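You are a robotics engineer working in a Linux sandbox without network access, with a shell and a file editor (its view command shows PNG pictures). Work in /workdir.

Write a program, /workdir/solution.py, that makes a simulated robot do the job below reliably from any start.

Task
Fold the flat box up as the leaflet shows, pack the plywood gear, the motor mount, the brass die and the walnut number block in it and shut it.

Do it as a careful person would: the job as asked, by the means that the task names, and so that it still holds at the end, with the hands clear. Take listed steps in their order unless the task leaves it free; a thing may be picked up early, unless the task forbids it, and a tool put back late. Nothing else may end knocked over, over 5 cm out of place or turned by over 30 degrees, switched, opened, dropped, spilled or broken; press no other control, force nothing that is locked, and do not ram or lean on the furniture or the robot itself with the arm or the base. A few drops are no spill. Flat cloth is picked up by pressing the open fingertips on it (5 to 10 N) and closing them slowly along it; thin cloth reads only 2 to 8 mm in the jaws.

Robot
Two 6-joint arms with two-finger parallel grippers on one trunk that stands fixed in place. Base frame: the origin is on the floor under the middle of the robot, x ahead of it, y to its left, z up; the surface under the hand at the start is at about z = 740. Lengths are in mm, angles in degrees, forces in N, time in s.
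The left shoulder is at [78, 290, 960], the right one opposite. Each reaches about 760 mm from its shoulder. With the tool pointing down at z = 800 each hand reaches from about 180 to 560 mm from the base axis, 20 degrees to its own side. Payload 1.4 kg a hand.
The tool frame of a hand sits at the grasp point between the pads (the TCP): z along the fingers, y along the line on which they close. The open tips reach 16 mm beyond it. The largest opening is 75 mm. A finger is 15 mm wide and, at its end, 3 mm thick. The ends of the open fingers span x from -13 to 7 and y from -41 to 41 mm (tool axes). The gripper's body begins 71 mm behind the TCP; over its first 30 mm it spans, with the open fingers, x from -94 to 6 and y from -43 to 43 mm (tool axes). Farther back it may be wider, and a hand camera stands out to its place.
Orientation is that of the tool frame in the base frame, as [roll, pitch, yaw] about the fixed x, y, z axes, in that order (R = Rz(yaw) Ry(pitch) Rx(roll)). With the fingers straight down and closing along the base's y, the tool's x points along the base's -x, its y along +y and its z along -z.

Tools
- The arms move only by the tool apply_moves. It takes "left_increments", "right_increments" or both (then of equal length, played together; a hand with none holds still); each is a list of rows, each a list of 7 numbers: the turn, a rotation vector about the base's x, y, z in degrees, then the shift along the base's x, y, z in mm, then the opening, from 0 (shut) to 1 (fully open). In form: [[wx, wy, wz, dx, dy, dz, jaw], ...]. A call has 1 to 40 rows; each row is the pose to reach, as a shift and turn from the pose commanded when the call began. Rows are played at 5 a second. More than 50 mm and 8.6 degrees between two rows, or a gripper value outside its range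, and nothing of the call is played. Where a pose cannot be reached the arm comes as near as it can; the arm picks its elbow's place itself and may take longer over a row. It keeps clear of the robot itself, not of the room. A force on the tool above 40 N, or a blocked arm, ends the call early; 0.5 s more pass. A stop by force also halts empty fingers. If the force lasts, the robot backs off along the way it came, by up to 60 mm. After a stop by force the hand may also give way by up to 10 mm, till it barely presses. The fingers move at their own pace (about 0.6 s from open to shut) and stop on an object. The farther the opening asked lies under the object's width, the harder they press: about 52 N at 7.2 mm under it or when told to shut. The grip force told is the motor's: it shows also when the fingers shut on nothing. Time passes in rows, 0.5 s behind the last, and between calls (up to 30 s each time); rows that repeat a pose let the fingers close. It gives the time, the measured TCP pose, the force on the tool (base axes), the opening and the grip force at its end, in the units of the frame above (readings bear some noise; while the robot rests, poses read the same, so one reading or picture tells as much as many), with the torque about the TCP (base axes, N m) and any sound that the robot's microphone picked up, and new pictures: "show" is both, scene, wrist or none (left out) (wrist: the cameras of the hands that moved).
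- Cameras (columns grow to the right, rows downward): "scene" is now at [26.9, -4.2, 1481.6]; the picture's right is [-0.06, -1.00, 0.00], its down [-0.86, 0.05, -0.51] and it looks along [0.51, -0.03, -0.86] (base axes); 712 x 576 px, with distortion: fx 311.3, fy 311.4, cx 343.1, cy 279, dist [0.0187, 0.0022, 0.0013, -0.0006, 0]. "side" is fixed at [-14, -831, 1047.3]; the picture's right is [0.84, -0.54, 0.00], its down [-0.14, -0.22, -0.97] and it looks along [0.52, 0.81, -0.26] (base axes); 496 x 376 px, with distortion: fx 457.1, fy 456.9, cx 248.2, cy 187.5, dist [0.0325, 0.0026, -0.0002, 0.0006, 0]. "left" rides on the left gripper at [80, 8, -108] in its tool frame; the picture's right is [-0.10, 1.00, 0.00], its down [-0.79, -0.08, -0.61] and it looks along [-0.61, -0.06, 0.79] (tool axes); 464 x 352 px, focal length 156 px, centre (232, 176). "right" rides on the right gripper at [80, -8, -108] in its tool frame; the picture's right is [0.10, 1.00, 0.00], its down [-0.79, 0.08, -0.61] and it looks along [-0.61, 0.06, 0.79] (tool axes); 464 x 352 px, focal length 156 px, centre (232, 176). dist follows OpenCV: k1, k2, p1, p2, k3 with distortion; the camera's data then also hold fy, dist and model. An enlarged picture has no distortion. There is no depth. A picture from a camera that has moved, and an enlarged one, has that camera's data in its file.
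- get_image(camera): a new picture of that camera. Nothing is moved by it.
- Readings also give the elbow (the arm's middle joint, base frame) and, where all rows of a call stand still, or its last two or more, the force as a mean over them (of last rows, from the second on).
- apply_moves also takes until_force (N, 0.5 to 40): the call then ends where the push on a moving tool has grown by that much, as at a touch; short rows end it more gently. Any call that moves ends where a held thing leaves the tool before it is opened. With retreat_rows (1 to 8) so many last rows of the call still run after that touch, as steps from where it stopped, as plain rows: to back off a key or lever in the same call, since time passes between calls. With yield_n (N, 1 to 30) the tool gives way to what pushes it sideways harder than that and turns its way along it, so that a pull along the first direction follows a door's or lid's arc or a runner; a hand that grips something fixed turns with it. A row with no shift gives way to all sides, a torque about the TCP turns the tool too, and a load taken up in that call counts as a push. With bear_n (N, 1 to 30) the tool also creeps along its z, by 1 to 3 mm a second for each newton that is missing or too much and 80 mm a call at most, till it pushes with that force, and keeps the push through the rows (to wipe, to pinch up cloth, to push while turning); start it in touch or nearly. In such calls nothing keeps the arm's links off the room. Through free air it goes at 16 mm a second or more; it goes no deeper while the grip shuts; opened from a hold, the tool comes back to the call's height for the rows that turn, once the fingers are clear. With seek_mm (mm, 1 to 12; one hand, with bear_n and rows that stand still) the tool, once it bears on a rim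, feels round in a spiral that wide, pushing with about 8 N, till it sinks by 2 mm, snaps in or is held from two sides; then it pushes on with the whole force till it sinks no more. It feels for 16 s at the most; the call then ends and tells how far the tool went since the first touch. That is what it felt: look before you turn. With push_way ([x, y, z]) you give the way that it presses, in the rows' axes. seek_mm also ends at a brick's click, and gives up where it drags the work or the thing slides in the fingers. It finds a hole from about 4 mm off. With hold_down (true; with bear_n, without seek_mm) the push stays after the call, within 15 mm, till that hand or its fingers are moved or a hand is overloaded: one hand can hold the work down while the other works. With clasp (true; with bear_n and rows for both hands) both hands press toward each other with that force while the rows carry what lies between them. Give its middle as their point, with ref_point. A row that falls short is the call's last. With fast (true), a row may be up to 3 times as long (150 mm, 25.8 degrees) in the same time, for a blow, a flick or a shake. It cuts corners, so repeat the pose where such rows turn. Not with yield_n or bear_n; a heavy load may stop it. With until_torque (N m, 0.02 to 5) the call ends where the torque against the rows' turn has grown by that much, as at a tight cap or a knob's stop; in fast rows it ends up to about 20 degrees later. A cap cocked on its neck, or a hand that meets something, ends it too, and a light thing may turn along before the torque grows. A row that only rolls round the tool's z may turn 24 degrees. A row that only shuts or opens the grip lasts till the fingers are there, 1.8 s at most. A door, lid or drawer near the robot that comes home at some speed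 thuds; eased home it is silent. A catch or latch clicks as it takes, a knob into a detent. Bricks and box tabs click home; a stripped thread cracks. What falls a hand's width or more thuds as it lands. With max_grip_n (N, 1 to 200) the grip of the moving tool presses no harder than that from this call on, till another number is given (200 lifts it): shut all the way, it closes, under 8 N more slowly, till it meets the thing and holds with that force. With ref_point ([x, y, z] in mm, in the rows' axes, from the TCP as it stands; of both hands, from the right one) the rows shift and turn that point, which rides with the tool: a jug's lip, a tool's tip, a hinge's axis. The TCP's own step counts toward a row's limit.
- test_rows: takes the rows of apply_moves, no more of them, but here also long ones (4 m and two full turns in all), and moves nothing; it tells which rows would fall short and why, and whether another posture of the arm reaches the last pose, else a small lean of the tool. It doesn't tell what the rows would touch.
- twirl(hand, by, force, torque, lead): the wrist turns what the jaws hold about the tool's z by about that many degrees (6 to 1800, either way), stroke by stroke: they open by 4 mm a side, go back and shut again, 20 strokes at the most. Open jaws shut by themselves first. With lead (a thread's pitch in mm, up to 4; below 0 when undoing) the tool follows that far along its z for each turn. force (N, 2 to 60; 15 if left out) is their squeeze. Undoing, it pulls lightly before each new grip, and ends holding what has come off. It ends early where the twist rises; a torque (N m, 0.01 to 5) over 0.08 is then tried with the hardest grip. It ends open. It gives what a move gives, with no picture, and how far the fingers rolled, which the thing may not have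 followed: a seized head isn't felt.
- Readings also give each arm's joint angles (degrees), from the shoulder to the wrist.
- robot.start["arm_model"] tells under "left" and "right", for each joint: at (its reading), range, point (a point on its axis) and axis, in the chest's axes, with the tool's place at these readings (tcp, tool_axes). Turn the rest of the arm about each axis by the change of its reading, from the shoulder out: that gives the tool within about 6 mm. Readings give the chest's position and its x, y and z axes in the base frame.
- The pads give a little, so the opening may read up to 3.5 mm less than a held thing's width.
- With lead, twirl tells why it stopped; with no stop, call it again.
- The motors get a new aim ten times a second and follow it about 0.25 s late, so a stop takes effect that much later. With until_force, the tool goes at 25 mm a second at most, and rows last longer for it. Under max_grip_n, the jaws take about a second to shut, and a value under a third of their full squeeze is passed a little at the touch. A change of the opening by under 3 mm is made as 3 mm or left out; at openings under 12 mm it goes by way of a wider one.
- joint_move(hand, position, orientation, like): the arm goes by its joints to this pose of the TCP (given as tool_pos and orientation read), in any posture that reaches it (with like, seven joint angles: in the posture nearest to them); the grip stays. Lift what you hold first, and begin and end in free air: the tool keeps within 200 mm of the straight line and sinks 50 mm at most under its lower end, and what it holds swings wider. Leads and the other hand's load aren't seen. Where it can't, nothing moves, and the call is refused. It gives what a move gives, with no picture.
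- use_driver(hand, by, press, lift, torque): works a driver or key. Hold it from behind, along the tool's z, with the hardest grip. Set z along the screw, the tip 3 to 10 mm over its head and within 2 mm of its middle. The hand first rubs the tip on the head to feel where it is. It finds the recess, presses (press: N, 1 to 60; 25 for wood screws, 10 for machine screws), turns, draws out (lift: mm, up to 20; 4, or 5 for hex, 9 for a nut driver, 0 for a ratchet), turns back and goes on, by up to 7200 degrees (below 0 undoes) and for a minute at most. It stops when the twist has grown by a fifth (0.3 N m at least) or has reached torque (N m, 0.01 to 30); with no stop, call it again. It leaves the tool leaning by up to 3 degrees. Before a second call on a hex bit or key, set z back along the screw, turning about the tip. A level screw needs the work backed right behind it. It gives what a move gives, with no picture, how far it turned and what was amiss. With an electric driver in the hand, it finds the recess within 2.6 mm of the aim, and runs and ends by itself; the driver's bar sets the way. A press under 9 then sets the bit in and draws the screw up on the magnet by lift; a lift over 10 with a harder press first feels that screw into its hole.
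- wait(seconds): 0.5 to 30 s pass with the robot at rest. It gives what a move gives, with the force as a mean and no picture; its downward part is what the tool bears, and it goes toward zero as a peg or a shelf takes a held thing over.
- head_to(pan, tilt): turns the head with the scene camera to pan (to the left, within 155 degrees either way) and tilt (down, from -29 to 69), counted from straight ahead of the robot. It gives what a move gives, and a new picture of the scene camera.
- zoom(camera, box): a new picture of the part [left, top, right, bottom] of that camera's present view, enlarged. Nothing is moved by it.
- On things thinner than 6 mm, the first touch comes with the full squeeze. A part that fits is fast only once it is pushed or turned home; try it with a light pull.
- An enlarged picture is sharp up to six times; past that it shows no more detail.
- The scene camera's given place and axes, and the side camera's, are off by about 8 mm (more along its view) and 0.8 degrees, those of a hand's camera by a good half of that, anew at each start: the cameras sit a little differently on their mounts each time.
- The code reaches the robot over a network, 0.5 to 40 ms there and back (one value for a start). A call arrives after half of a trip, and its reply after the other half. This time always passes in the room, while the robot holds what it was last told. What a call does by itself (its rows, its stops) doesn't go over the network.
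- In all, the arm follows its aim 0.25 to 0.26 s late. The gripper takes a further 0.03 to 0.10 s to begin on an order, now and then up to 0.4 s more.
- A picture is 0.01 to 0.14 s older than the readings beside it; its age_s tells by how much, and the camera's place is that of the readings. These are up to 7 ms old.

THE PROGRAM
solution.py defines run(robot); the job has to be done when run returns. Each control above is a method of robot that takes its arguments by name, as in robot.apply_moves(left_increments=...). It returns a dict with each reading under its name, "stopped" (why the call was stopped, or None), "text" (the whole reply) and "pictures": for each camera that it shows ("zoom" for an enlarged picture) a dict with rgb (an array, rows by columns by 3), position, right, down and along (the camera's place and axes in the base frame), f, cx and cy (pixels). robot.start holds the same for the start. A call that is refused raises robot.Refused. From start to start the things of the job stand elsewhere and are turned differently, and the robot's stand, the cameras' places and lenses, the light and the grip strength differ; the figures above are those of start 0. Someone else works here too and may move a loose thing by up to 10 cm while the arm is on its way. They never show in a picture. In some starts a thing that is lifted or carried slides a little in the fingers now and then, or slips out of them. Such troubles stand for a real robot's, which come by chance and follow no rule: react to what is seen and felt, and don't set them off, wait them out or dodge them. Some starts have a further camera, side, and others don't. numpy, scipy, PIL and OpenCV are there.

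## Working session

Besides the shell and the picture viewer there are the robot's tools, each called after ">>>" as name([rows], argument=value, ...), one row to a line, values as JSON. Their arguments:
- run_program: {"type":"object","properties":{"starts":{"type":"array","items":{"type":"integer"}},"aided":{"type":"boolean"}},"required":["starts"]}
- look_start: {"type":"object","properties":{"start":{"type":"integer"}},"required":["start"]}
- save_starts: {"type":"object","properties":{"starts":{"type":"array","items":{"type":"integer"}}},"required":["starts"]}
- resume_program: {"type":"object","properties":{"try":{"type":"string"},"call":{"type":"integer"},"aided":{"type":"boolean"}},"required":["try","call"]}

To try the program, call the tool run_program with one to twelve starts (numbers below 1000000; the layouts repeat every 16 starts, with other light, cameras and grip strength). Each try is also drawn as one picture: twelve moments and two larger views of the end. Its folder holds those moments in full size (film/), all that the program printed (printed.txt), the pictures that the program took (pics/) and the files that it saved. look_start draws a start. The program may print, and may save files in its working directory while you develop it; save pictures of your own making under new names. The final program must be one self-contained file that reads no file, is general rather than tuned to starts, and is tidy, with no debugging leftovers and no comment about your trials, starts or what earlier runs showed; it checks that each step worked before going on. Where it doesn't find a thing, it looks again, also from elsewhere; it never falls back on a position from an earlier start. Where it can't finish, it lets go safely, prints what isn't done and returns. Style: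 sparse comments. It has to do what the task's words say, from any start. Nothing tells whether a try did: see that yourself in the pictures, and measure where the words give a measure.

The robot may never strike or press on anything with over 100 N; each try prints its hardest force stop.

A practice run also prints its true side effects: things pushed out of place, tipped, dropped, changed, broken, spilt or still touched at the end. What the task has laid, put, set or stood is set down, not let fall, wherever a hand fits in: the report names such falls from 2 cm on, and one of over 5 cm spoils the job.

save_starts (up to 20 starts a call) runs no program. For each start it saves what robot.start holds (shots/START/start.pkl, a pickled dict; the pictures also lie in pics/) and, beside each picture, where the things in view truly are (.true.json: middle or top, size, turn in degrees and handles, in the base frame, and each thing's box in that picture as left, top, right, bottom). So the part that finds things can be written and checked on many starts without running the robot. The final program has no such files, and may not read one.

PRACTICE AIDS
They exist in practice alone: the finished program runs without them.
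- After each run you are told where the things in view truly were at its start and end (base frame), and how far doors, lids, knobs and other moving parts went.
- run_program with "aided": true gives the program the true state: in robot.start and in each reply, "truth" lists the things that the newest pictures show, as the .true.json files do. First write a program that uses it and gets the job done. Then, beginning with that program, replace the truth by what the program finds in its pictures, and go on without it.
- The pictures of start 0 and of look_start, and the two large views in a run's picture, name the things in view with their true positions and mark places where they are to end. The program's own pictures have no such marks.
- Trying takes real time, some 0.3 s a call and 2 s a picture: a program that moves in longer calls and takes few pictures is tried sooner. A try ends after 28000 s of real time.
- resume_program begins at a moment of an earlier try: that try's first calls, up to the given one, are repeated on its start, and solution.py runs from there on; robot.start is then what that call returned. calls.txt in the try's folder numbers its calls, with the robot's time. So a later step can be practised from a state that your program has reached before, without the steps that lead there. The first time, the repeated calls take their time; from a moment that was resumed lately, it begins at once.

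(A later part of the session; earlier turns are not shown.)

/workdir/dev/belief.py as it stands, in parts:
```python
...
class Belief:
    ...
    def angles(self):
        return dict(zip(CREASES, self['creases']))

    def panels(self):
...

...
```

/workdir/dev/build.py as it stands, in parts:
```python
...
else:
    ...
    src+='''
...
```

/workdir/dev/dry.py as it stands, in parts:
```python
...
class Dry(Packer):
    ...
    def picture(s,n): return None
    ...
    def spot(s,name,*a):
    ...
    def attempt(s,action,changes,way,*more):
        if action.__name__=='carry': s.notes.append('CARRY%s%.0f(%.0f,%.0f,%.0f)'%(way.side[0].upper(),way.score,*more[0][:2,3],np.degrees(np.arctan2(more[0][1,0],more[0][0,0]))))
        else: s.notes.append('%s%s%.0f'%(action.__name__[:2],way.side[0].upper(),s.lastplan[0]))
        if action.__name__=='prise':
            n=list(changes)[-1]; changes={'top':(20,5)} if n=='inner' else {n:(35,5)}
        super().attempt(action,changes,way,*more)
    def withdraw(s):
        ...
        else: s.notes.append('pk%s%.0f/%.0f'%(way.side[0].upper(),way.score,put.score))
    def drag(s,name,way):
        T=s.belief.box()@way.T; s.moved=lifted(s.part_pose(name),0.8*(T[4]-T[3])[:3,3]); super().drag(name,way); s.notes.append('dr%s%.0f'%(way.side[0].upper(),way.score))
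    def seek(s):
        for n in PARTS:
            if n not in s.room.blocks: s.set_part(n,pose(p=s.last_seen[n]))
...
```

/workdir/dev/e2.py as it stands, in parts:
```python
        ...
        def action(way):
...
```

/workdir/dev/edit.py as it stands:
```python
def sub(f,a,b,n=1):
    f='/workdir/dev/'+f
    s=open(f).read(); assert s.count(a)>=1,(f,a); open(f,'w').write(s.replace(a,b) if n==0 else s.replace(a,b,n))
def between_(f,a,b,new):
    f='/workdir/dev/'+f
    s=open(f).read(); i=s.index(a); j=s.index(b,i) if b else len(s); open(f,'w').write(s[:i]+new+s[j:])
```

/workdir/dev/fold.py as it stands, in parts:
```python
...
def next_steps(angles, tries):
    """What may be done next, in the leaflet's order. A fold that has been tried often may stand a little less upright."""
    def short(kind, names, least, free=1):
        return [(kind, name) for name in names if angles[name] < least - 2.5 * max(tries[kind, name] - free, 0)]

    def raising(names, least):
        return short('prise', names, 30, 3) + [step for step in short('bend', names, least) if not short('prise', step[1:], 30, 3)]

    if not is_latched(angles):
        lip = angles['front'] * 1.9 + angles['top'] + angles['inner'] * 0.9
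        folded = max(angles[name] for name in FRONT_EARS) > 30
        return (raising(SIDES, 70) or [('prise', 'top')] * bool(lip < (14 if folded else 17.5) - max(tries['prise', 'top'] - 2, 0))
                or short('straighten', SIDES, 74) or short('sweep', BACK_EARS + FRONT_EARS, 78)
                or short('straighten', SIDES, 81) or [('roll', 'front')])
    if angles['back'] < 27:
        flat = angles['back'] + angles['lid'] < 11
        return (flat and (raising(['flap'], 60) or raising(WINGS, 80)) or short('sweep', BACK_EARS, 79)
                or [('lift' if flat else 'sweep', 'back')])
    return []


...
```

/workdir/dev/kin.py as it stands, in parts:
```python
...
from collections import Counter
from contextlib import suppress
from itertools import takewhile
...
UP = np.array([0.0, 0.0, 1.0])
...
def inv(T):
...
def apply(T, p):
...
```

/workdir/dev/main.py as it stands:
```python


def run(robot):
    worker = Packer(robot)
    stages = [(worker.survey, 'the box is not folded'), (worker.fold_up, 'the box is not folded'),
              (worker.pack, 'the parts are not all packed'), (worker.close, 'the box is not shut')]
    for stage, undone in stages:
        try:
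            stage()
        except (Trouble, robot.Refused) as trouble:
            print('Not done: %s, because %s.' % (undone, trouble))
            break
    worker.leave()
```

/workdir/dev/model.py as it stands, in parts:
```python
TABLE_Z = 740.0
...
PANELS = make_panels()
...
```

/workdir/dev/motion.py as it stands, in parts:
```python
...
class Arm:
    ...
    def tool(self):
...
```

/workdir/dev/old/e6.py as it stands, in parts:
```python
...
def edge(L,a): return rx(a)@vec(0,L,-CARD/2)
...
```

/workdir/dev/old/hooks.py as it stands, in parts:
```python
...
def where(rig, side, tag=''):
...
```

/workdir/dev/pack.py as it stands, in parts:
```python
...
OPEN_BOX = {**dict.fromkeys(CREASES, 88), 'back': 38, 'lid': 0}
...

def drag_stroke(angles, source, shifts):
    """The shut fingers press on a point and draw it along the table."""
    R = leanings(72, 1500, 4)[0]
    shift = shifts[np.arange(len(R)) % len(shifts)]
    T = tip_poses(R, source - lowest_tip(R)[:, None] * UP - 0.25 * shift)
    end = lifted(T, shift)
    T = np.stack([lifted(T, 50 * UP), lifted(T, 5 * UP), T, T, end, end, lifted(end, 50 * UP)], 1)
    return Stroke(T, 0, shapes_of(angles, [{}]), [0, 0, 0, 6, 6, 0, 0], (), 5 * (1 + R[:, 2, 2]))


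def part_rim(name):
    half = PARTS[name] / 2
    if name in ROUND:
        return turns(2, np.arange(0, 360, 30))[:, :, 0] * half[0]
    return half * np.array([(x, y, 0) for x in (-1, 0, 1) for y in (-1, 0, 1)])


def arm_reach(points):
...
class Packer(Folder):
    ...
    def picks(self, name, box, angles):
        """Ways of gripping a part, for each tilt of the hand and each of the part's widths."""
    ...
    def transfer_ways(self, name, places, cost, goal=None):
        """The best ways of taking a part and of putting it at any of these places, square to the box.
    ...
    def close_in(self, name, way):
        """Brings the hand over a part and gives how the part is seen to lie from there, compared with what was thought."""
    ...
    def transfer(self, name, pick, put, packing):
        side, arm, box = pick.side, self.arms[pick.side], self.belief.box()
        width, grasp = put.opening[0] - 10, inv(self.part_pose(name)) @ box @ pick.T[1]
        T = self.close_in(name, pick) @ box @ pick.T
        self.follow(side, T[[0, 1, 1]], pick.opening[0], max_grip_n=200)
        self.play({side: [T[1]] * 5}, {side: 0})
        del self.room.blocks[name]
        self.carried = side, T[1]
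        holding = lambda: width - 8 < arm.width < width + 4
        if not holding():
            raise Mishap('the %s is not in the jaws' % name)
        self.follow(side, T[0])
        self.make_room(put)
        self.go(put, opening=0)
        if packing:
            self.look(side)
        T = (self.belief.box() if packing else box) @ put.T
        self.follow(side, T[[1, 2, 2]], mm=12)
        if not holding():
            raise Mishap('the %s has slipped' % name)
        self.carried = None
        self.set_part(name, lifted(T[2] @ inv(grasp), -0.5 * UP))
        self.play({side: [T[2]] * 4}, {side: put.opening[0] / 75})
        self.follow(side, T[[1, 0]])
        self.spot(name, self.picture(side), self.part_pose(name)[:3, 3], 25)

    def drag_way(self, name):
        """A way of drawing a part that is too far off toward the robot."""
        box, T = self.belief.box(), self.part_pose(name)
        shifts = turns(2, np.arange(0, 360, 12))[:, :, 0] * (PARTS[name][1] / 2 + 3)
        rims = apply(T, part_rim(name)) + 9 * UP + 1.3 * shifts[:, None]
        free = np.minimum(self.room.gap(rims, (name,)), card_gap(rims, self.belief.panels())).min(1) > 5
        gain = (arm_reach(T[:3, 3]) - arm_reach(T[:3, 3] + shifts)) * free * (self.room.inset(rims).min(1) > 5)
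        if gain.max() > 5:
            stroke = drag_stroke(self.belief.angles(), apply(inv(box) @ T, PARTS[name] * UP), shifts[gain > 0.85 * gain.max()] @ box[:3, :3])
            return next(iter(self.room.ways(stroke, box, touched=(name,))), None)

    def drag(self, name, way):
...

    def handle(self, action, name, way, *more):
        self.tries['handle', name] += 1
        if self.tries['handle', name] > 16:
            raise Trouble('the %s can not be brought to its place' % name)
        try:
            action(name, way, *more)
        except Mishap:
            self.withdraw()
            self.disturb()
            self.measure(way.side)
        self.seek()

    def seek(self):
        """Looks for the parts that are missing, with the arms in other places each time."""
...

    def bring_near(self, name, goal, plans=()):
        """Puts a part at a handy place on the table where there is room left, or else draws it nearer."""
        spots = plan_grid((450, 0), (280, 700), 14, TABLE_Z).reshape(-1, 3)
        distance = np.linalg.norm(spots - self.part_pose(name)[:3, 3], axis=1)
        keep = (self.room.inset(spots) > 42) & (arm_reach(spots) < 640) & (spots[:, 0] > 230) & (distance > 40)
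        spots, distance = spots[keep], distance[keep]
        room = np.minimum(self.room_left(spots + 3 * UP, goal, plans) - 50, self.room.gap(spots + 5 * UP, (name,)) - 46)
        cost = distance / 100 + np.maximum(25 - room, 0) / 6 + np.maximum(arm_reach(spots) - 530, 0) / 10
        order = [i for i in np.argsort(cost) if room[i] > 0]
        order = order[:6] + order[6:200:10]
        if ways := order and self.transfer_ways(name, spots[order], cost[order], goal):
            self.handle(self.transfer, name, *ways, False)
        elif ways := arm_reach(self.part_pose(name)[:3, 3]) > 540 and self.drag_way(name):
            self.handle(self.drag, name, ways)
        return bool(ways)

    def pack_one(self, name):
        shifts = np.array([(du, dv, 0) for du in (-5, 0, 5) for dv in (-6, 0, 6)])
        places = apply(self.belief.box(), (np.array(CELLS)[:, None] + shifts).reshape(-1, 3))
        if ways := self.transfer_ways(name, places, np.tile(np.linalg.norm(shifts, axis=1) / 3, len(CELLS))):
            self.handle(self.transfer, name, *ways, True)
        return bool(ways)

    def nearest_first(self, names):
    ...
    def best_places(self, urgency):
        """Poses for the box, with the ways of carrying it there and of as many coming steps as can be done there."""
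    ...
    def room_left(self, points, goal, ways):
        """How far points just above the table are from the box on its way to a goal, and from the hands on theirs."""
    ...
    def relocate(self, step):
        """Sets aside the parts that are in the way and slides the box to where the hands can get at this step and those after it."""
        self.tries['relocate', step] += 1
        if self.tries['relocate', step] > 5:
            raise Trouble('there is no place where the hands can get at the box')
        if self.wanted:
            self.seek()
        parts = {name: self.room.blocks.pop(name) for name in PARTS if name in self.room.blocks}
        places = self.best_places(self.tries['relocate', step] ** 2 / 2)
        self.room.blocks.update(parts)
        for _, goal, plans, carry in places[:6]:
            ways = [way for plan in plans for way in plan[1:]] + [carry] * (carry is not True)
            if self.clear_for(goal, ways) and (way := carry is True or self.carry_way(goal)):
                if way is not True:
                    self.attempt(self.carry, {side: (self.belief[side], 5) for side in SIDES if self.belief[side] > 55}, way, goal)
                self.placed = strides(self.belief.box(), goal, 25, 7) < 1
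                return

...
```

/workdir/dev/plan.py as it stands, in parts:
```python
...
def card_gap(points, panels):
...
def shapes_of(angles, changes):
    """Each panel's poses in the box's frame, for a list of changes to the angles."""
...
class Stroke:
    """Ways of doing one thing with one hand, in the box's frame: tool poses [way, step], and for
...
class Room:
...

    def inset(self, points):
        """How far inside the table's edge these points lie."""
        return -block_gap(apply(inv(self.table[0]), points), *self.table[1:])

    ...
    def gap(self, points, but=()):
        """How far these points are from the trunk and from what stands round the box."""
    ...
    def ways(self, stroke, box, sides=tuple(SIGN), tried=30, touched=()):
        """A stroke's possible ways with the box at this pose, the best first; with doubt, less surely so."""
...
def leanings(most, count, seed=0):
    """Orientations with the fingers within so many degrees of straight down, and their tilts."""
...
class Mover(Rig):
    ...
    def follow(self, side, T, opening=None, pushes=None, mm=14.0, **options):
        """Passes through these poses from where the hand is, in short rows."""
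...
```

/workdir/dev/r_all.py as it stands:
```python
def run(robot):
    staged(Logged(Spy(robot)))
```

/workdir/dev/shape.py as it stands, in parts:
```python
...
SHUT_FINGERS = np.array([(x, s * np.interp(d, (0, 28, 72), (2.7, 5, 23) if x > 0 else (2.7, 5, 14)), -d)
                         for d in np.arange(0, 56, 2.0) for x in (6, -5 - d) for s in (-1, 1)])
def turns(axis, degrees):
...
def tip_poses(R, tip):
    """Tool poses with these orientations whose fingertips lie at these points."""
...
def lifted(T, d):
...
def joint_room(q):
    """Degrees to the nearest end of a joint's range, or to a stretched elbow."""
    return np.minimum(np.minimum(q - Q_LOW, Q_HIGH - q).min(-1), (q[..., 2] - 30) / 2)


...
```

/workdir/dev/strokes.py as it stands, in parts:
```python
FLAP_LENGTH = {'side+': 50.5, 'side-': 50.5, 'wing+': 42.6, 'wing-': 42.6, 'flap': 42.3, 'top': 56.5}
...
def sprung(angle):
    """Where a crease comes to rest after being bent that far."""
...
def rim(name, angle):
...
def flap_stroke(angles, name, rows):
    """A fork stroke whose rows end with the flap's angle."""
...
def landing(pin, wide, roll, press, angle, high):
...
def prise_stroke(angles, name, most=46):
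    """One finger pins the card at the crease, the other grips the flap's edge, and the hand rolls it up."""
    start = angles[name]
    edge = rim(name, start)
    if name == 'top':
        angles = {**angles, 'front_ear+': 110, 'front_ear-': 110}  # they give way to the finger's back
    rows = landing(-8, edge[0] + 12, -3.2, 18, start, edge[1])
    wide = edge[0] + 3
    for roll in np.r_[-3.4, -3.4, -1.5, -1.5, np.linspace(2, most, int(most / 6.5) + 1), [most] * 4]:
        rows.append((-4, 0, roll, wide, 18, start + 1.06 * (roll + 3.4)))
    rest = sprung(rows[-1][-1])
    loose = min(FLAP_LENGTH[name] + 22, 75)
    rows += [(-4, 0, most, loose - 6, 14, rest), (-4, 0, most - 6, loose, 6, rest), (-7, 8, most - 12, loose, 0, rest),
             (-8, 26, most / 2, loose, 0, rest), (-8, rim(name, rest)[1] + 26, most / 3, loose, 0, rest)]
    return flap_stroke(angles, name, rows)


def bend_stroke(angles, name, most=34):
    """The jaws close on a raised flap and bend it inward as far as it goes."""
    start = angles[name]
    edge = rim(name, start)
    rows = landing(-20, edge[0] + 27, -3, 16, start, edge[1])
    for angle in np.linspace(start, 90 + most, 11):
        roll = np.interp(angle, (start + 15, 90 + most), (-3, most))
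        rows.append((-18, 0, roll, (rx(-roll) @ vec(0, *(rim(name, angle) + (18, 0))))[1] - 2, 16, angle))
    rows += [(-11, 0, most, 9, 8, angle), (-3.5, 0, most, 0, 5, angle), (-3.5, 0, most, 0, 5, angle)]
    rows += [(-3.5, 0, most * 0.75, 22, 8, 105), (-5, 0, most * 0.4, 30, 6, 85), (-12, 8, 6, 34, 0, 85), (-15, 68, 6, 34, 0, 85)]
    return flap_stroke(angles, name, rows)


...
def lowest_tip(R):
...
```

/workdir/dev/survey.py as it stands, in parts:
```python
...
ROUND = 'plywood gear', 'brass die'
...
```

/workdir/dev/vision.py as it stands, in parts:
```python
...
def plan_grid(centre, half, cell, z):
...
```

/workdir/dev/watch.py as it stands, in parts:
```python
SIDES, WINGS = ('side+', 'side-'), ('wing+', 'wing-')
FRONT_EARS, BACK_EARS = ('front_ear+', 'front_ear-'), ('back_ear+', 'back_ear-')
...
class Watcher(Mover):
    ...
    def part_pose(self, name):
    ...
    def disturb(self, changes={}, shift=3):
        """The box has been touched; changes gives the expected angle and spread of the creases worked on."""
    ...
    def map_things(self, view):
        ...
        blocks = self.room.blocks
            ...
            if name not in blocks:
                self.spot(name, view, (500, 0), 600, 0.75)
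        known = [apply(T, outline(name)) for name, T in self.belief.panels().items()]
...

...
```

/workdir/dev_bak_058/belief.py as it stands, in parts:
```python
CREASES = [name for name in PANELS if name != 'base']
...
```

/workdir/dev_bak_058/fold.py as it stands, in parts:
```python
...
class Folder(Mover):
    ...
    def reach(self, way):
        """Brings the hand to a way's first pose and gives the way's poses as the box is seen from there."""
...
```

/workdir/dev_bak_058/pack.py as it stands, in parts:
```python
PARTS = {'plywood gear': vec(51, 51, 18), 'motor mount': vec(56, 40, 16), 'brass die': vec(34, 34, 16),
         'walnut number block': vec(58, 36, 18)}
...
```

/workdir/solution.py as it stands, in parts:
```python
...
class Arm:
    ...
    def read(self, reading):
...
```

```bash
cd /workdir/dev; cat > /tmp/ed1.py <<'EOF'
from edit import *
sub('shape.py','(q[..., 2] - 30) / 2','(q[..., 2] - 18) / 2')
# belief clamp
sub('belief.py',"""        return dict(zip(CREASES, self['creases']))
""","""        least = [-40 if 'ear' in name else -self['back'] if name == 'lid' else 0 for name in CREASES]
        return dict(zip(CREASES, np.maximum(self['creases'], least)))
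""")
# prise
between_('strokes.py',"    rows = landing(-8, edge[0] + 12","def bend_stroke",'''    wide = min(edge[0] + 26, 75)
    rows = landing(edge[0] + (4 if name == 'top' else 8) - wide, wide, -3, 18, start, edge[1])
    for roll in np.r_[-3.2, -3.2, -1.5, -1.5, np.linspace(2, most, int(most / 6.5) + 1), [most] * 4]:
        rows.append((-10, 0, roll, edge[0] + 9, 18, start + 1.11 * (roll + 3.2)))
    rest = sprung(rows[-1][-1])
    loose = min(FLAP_LENGTH[name] + 28, 75)
    rows += [(-10, 0, most, loose - 6, 14, rest), (-10, 0, most - 6, loose, 6, rest), (-11, 8, most - 12, loose, 0, rest),
             (-11, 26, most / 2, loose, 0, rest), (-11, rim(name, rest)[1] + 26, most / 3, loose, 0, rest)]
    return flap_stroke(angles, name, rows)


''')
sub('fold.py',"""        return (raising(SIDES, 70) or""","""        free = [side for side in SIDES if all(angles[name] < 30 for name in FRONT_EARS + BACK_EARS if PANELS[name][0] == side)]
        return (raising(free, 79) or""")
# rake
between_('pack.py',"def drag_stroke","def part_rim",'''def rake_stroke(angles, name, part, pulls):
    """The shut fingers reach out over a part, hook its far edge or its hole, and draw it along the table."""
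    R, half = leanings(66, 30000, 4)[0], PARTS[name] / 2
    pull = pulls[np.arange(len(R)) % len(pulls)]
    way = pull / np.linalg.norm(pull, axis=1, keepdims=True)
    outward = -(R[:, :2, 2] * way[:, :2]).sum(1) > np.maximum(0.87 * np.linalg.norm(R[:, :2, 2], axis=1), 0.3)
    R, pull, way = R[outward], pull[outward], way[outward] @ part[:3, :3]
    beyond = 12 + (half[0] + 0 * way[:, 0] if name in ROUND else (half[:2] / (np.abs(way[:, :2]) + 1e-6)).min(1))
    beyond[::2] *= name != 'motor mount'
    tip = -way * beyond[:, None]
    points = SHUT_FINGERS @ np.swapaxes(part[:3, :3].T @ R, 1, 2) + tip[:, None]
    radius = np.hypot(points[..., 0], points[..., 1])
    over = radius < half[0] + 2 if name in ROUND else (np.abs(points[..., :2]) < half[:2]).all(-1) & (radius > 11 * (name == 'motor mount'))
    depth = np.minimum(np.where(over, points[..., 2], 99).min(1) - lowest_tip(R), 11)
    T = tip_poses(R, apply(part, tip + (2 * half[2] - depth - lowest_tip(R))[:, None] * UP))
    T = np.stack([lifted(T, z * UP + k * pull) for z, k in ((50, 0), (9, 0), (3, 0), (0, 0), (0, 0), (0, 1), (0, 1), (6, 0.9), (50, 0.9))], 1)
    cost = (11 - depth) / 2 + 10 * (1 - np.abs(way).max(1)) * (name not in ROUND) - np.linalg.norm(pull, axis=1) / 15
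    return Stroke(T[depth > 3], 0, shapes_of(angles, [{}]), [0, 0, 0, 0, 2, 2, 2, 0, 0], (), cost[depth > 3])


def descent(T):
    return [lifted(T, z * UP) for z in (9, 5, 2, 0, 0)]


''')
between_('pack.py',"    def drag_way","    def handle",'''    def rake_way(self, name):
        """A way of drawing a part that is too far off toward the robot."""
        box, T = self.belief.box(), self.part_pose(name)
        pulls = np.concatenate([turns(2, np.arange(0, 360, 10))[:, :, 0] * length for length in (30, 65)])
        rims = apply(T, part_rim(name)) + 9 * UP + pulls[:, None]
        free = (np.minimum(self.room.gap(rims, (name,)), card_gap(rims, self.belief.panels())) > 8) & (self.room.inset(rims) > 8)
        gain = (arm_reach(T[:3, 3]) - arm_reach(T[:3, 3] + pulls)) / np.linalg.norm(pulls, axis=1)
        if len(pulls := pulls[free.all(1) & (gain > 0.7)]):
            stroke = rake_stroke(self.belief.angles(), name, inv(box) @ T, pulls @ box[:3, :3])
            return next(iter(self.room.ways(stroke, box, touched=(name,))), None)

    def rake(self, name, way):
        T = self.belief.box() @ way.T
        T = self.close_in(name, way) @ T
        self.follow(way.side, T, 0, way.pushes, mm=8)
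        place = self.part_pose(name)[:3, 3] + (T[5] - T[4])[:3, 3] / 2
        del self.room.blocks[name]
        self.spot(name, self.picture(way.side), place, 55, 0.6)

''')
sub('pack.py',"""        except Mishap:
            self.withdraw()
            self.disturb()""","""        except Mishap:
            if self.carried and self.arms[way.side].width < 20:
                self.last_seen[name] = self.arms[way.side].tool()[:3, 3] * (1, 1, 0) + TABLE_Z * UP
            self.withdraw()
            self.disturb()""")
sub('pack.py',"self.follow(side, T[[0, 1, 1]], pick.opening[0], max_grip_n=200)","self.follow(side, [T[0], *descent(T[1])], pick.opening[0], max_grip_n=200)")
sub('pack.py',"self.follow(side, T[[1, 2, 2]], mm=12)","self.follow(side, [T[1], *descent(T[2])], mm=12)")
sub('pack.py',"""arm_reach(self.part_pose(name)[:3, 3]) > 540 and self.drag_way(name):
            self.handle(self.drag, name, ways)""","""arm_reach(self.part_pose(name)[:3, 3]) > 540 and self.rake_way(name):
            self.handle(self.rake, name, ways)""")
sub('watch.py',"self.spot(name, view, (500, 0), 600, 0.75)","self.spot(name, view, (450, 0), 750, 0.75)")
between_('dry.py',"    def drag(s,name,way):","    def seek(s)","""    def rake(s,name,way):
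        T=s.belief.box()@way.T; s.moved=lifted(s.part_pose(name),0.85*(T[5]-T[4])[:3,3]); super().rake(name,way); s.notes.append('rake%s%s%.0f'%(name.split()[-1],way.side[0].upper(),way.score))
""")
sub('dry.py',"""        if action.__name__=='prise':""","""        if action.__name__=='bend' and np.degrees(np.arccos(-way.T[:,2,2].max()))<42 and s.belief[list(changes)[0]]<54: changes={list(changes)[0]:(72,5)}
        if action.__name__=='prise':""")
EOF
python3 /tmp/ed1.py; cat lib.py | head -40; grep -n "def clear_for" -A12 pack.py
```

```text
import sys; sys.path.insert(0,'/workdir/dev')
from off import *
for _f in open('/workdir/dev/modules.txt').read().split():
    exec(compile(open(f'/workdir/dev/{_f}.py').read(),_f+'.py','exec'))
np.set_printoptions(precision=2,suppress=True,linewidth=200)
def overlay(view,poses,k=2,gain=1.4,found=True):
    im=cv2.resize(np.clip(view.rgb*gain,0,255).astype(np.uint8),None,fx=k,fy=k,interpolation=cv2.INTER_CUBIC)
    for n,T in poses.items():
        c=outline(n,CARD/2)
        for a,b in zip(c,np.roll(c,-1,0)):
            X=apply(inv(view.T)@T,np.linspace(a,b,8)); X=X[X[:,2]>20]
            if len(X)>1: cv2.polylines(im,[np.int32(((view.pixels(X)+.5)*k-.5)*16)],False,(255,0,0),1,cv2.LINE_AA,4)
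    if found:
      for n,(rim,nor,seen) in getattr(view,'found',{}).items():
        for s in seen: cv2.circle(im,tuple(np.int32(((s+.5)*k-.5)*16)),24,(0,255,0),-1,cv2.LINE_AA,4)
    return im
def rundir(run,start=''):
    return sorted(glob.glob(f'/workdir/runs/{int(run):03d}_start{start}*'))[0]
def records(d):
    out=[]
    with open(d+'/rec.pkl','rb') as f:
        while True:
            try: out.append(pickle.load(f))
            except EOFError: return out
245:    def clear_for(self, goal, ways):
246-        """Sets aside the parts that would be in the way of the box or the hands, and fetches those that would be out of reach."""
247-        in_way = lambda name: self.room_left(apply(self.part_pose(name), part_rim(name)) + 3 * UP, goal, ways).min() < 12
248-        far = lambda name: arm_reach(self.part_pose(name)[:3, 3]) > 600 and not any(
249-            picks and picks[0].score > -8 for *_, picks in self.picks(name, goal, OPEN_BOX))
250-        while any(self.bring_near(name, goal, ways) for name in self.nearest_first(self.wanted) if in_way(name) or far(name)):
251-            pass
252-        return not any(map(in_way, self.wanted))
253-
254-    def relocate(self, step):
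255-        """Sets aside the parts that are in the way and slides the box to where the hands can get at this step and those after it."""
256-        self.tries['relocate', step] += 1
257-        if self.tries['relocate', step] > 5:Traceback (most recent call last):
  File "/tmp/ed1.py", line 1, in <module>
    from edit import *
ModuleNotFoundError: No module named 'edit'
```

```bash
cd /workdir/dev; cat >> /tmp/ed1.py <<'EOF'
sub('kin.py',"from contextlib import suppress","from contextlib import contextmanager, suppress")
sub('plan.py','''    def inset(self, points):''','''    @contextmanager
    def without(self, names):
        blocks = {name: self.blocks.pop(name) for name in names if name in self.blocks}
        yield
        self.blocks.update(blocks)

    def inset(self, points):''')
between_('pack.py',"    def clear_for","    def relocate",'''    def is_far(self, name, goal):
        """Whether a part would be hard to grip with the box standing open at a goal."""
        with self.room.without(set(PARTS) - {name}):
            return arm_reach(self.part_pose(name)[:3, 3]) > 600 and not any(
                picks and picks[0].score > -13 for *_, picks in self.picks(name, goal, OPEN_BOX))

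    def clear_for(self, goal, ways):
        """Sets aside the parts that would be in the way of the box or the hands, and fetches those that would be out of reach."""
        in_way = lambda name: self.room_left(apply(self.part_pose(name), part_rim(name)) + 3 * UP, goal, ways).min() < 12
        while due := self.nearest_first(name for name in self.wanted if in_way(name) or self.is_far(name, goal)):
            place = self.part_pose(due[0])[:3, 3]
            crowd = [name for name in self.nearest_first(PARTS) if 0 < np.linalg.norm(self.part_pose(name)[:3, 3] - place) < 190]
            if not any(self.bring_near(name, goal, ways) for name in due) and not any(self.set_aside(name, goal, ways, place) for name in crowd):
                break
        return not any(map(in_way, self.wanted))

''')
between_('pack.py',"    def bring_near","    def pack_one",'''    def set_aside(self, name, goal, plans, shunned=UP):
        """Puts a part at a handy place on the table where there is room left, well away from a shunned point."""
        spots = plan_grid((450, 0), (280, 700), 14, TABLE_Z).reshape(-1, 3)
        distance = np.linalg.norm(spots - self.part_pose(name)[:3, 3], axis=1)
        keep = (self.room.inset(spots) > 42) & (arm_reach(spots) < 600) & (spots[:, 0] > 230) & (distance > 40)
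        keep &= np.linalg.norm(spots - shunned, axis=1) > 200
        spots, distance = spots[keep], distance[keep]
        room = np.minimum(self.room_left(spots + 3 * UP, goal, plans) - 50, self.room.gap(spots + 5 * UP, (name,)) - 46)
        cost = distance / 100 + np.maximum(25 - room, 0) / 6 + np.maximum(arm_reach(spots) - 530, 0) / 10
        order = [i for i in np.argsort(cost) if room[i] > 0]
        order = order[:6] + order[6:200:10]
        if ways := order and self.transfer_ways(name, spots[order], cost[order], goal):
            self.handle(self.transfer, name, *ways, False)
        return bool(ways)

    def draw_nearer(self, name):
        if way := arm_reach(self.part_pose(name)[:3, 3]) > 540 and self.rake_way(name):
            self.handle(self.rake, name, way)
        return bool(way)

    def bring_near(self, name, goal, plans=()):
        return self.set_aside(name, goal, plans) or self.draw_nearer(name)

''')
sub('pack.py',"""        parts = {name: self.room.blocks.pop(name) for name in PARTS if name in self.room.blocks}
        places = self.best_places(self.tries['relocate', step] ** 2 / 2)
        self.room.blocks.update(parts)
""","""        with self.room.without(PARTS):
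            places = self.best_places(self.tries['relocate', step] ** 2 / 2)
""")
EOF
cp /tmp/ed1.py ./ed1.py; python3 ed1.py; rm ed1.py; export OMP_NUM_THREADS=1 OPENBLAS_NUM_THREADS=1; (timeout 550 python3 dry.py 0 2 4 5 7 > /tmp/d1.txt 2>&1 &  timeout 550 python3 dry.py 10 12 13 14 15 > /tmp/d2.txt 2>&1; wait); cat /tmp/d1.txt /tmp/d2.txt
```

```text
== 0 [368. -81.  68.]
   places 54s [(157, 15), (156, 15), (156, 15), (156, 15)]
   ('none of', [('sweep', 'back')]) 2s 406
   places 7s [(39, 2), (31, 2), (28, 2), (28, 2)]
   prR12 beR8 prR13 beR13 rakegearL4 rakegearL12 rakedieL6 rakemountR8 rakemountR16 mountR-13>(548,-98) CARRYL16(420,20,68) prL1 swR30 swR27 swL31 swL15 roL-2 prR14 beR8 prR10 beR10 prR16 beR14 liR12 CARRYL16(420,20,80) swR15 pkR-5/13 pkL4/1 pkL-9/7 pkL-7/-1 shR27
   robot 573 s, 186 calls, cpu 115 s
== 2 [ 268. -203.   70.]
   ('none of', [('prise', 'side+')]) 0s 56
   places 67s [(109, 10), (109, 10), (108, 10), (103, 10)]
   ('none of', [('prise', 'wing+')]) 1s 388
   places 15s [(70, 5), (69, 5), (69, 5), (67, 5)]
   prR14 beR8 beR3 gearR9>(534,-112) mountR-2>(296,-588) blockL-16>(590,42) CARRYR15(380,-60,68) prR12 beR7 beR6 prL-1 swR20 swR26 swL31 swL19 roL6 prR15 beR12 prR15 beR12 CARRYL16(400,0,74) prR9 beR8 beR9 liR18 swR19 pkR12/16 pkR7/13 pkL-5/9 blockR-10>(548,-70) pkR4/12 shR27
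   robot 641 s, 212 calls, cpu 131 s
== 4 [ 263. -170.   50.]
   ('none of', [('prise', 'side+'), ('bend', 'side-')]) 1s 41
   places 57s [(191, 18), (190, 18), (188, 18), (187, 18)]
   prR13 beR1 rakeblockL0 rakeblockL12 rakeblockR7 CARRYR16(380,-140,86) beR12 prR8 beR7 beR7 prR-0 swR31 swR27 swL31 swL23 roL19 prR16 beR14 prR12 beR8 beR8 prR16 beR13 liR25 swR19 pkR9/16 pkL5/11 pkR2/1 blockL-11>(562,-28) pkL-5/-7 shR27
   robot 617 s, 194 calls, cpu 124 s
== 5 [ 392. -136.   34.]
   places 72s [(158, 15), (156, 15), (88, 8), (88, 8)]
   prR15 beR14 prR15 beR14 gearL8>(576,308) rakemountL5 rakedieL-3 rakedieL5 CARRYL16(380,0,80) prL1 swR31 swR26 swL31 swL18 roL15 prR16 beR7 prR7 beR6 prR16 beR14 liR16 swR15 pkL7/11 pkL6/11 pkL-8/-3 pkL-9/1 shR27
   robot 531 s, 177 calls, cpu 152 s
== 7 [ 292. -309.   25.]
   ('none of', [('bend', 'side+')]) 1s 52
== 10 [ 323. -173.   48.]
   ('none of', [('bend', 'side+')]) 0s 52
   places 91s [(169, 16), (169, 16), (166, 16), (99, 9)]
   prR11 prR15 beR14 rakemountR17 rakeblockL12 rakeblockL15 CARRYR14(360,-40,86) beR6 beR5 prL-0 swR31 swR28 swL31 swL25 roL4 prR16 beR14 prR4 beR4 beR8 prR16 beR13 liR22 swR20 pkR8/11 pkL6/11 blockL-0>(394,126) pkL14/11 mountR-7>(534,-98) pkR1/12 shR27
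   robot 608 s, 196 calls, cpu 143 s
== 12 [ 261. -146.   48.]
   ('none of', [('prise', 'side+'), ('bend', 'side-')]) 1s 24
   places 99s [(187, 18), (119, 11), (118, 11), (88, 8)]
   ('none of', [('sweep', 'back_ear+')]) 3s 220
   places 50s [(123, 11), (60, 4), (54, 4), (47, 4)]
   prR13 blockR9>(562,-154) gearR8>(604,-238) CARRYR15(380,-60,68) beR13 prR11 beR8 beR5 prL-2 swR25 swL31 swL21 CARRYL16(360,-40,86) swR31 roL4 prR16 beR10 prR4 beR4 beR8 prR16 beR13 liR22 swR17 pkR4/13 pkR5/13 pkL-9/-1 rakemountL4 rakemountL4 rakemountL18 mountL5>(394,126) pkL9/6 shR27
   robot 632 s, 208 calls, cpu 230 s
== 13 [ 333. -137.   26.]
   places 62s [(158, 15), (156, 15), (156, 15), (156, 15)]
   ('none of', [('sweep', 'back')]) 3s 396
   places 13s [(38, 2), (30, 2), (28, 2), (28, 2)]
   prR14 beR5 prR15 beR12 blockL10>(576,308) rakemountL18 mountR-12>(282,-574) CARRYL15(420,20,68) prL1 swR30 swR27 swL31 swL15 roL1 prR14 beR8 prR10 beR10 prR16 beR14 liR12 CARRYL16(400,-40,74) swR14 pkR12/16 pkL9/13 pkR3/6 dieR-12>(562,-140) pkR8/9 shR27
   robot 585 s, 198 calls, cpu 150 s
== 14 [ 325. -154.   33.]
```

```bash
cd /workdir/dev; python3 build.py r_all.py; python3 -c "import ast;ast.parse(open('/workdir/solution.py').read())"
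```

```text
(no output)
```

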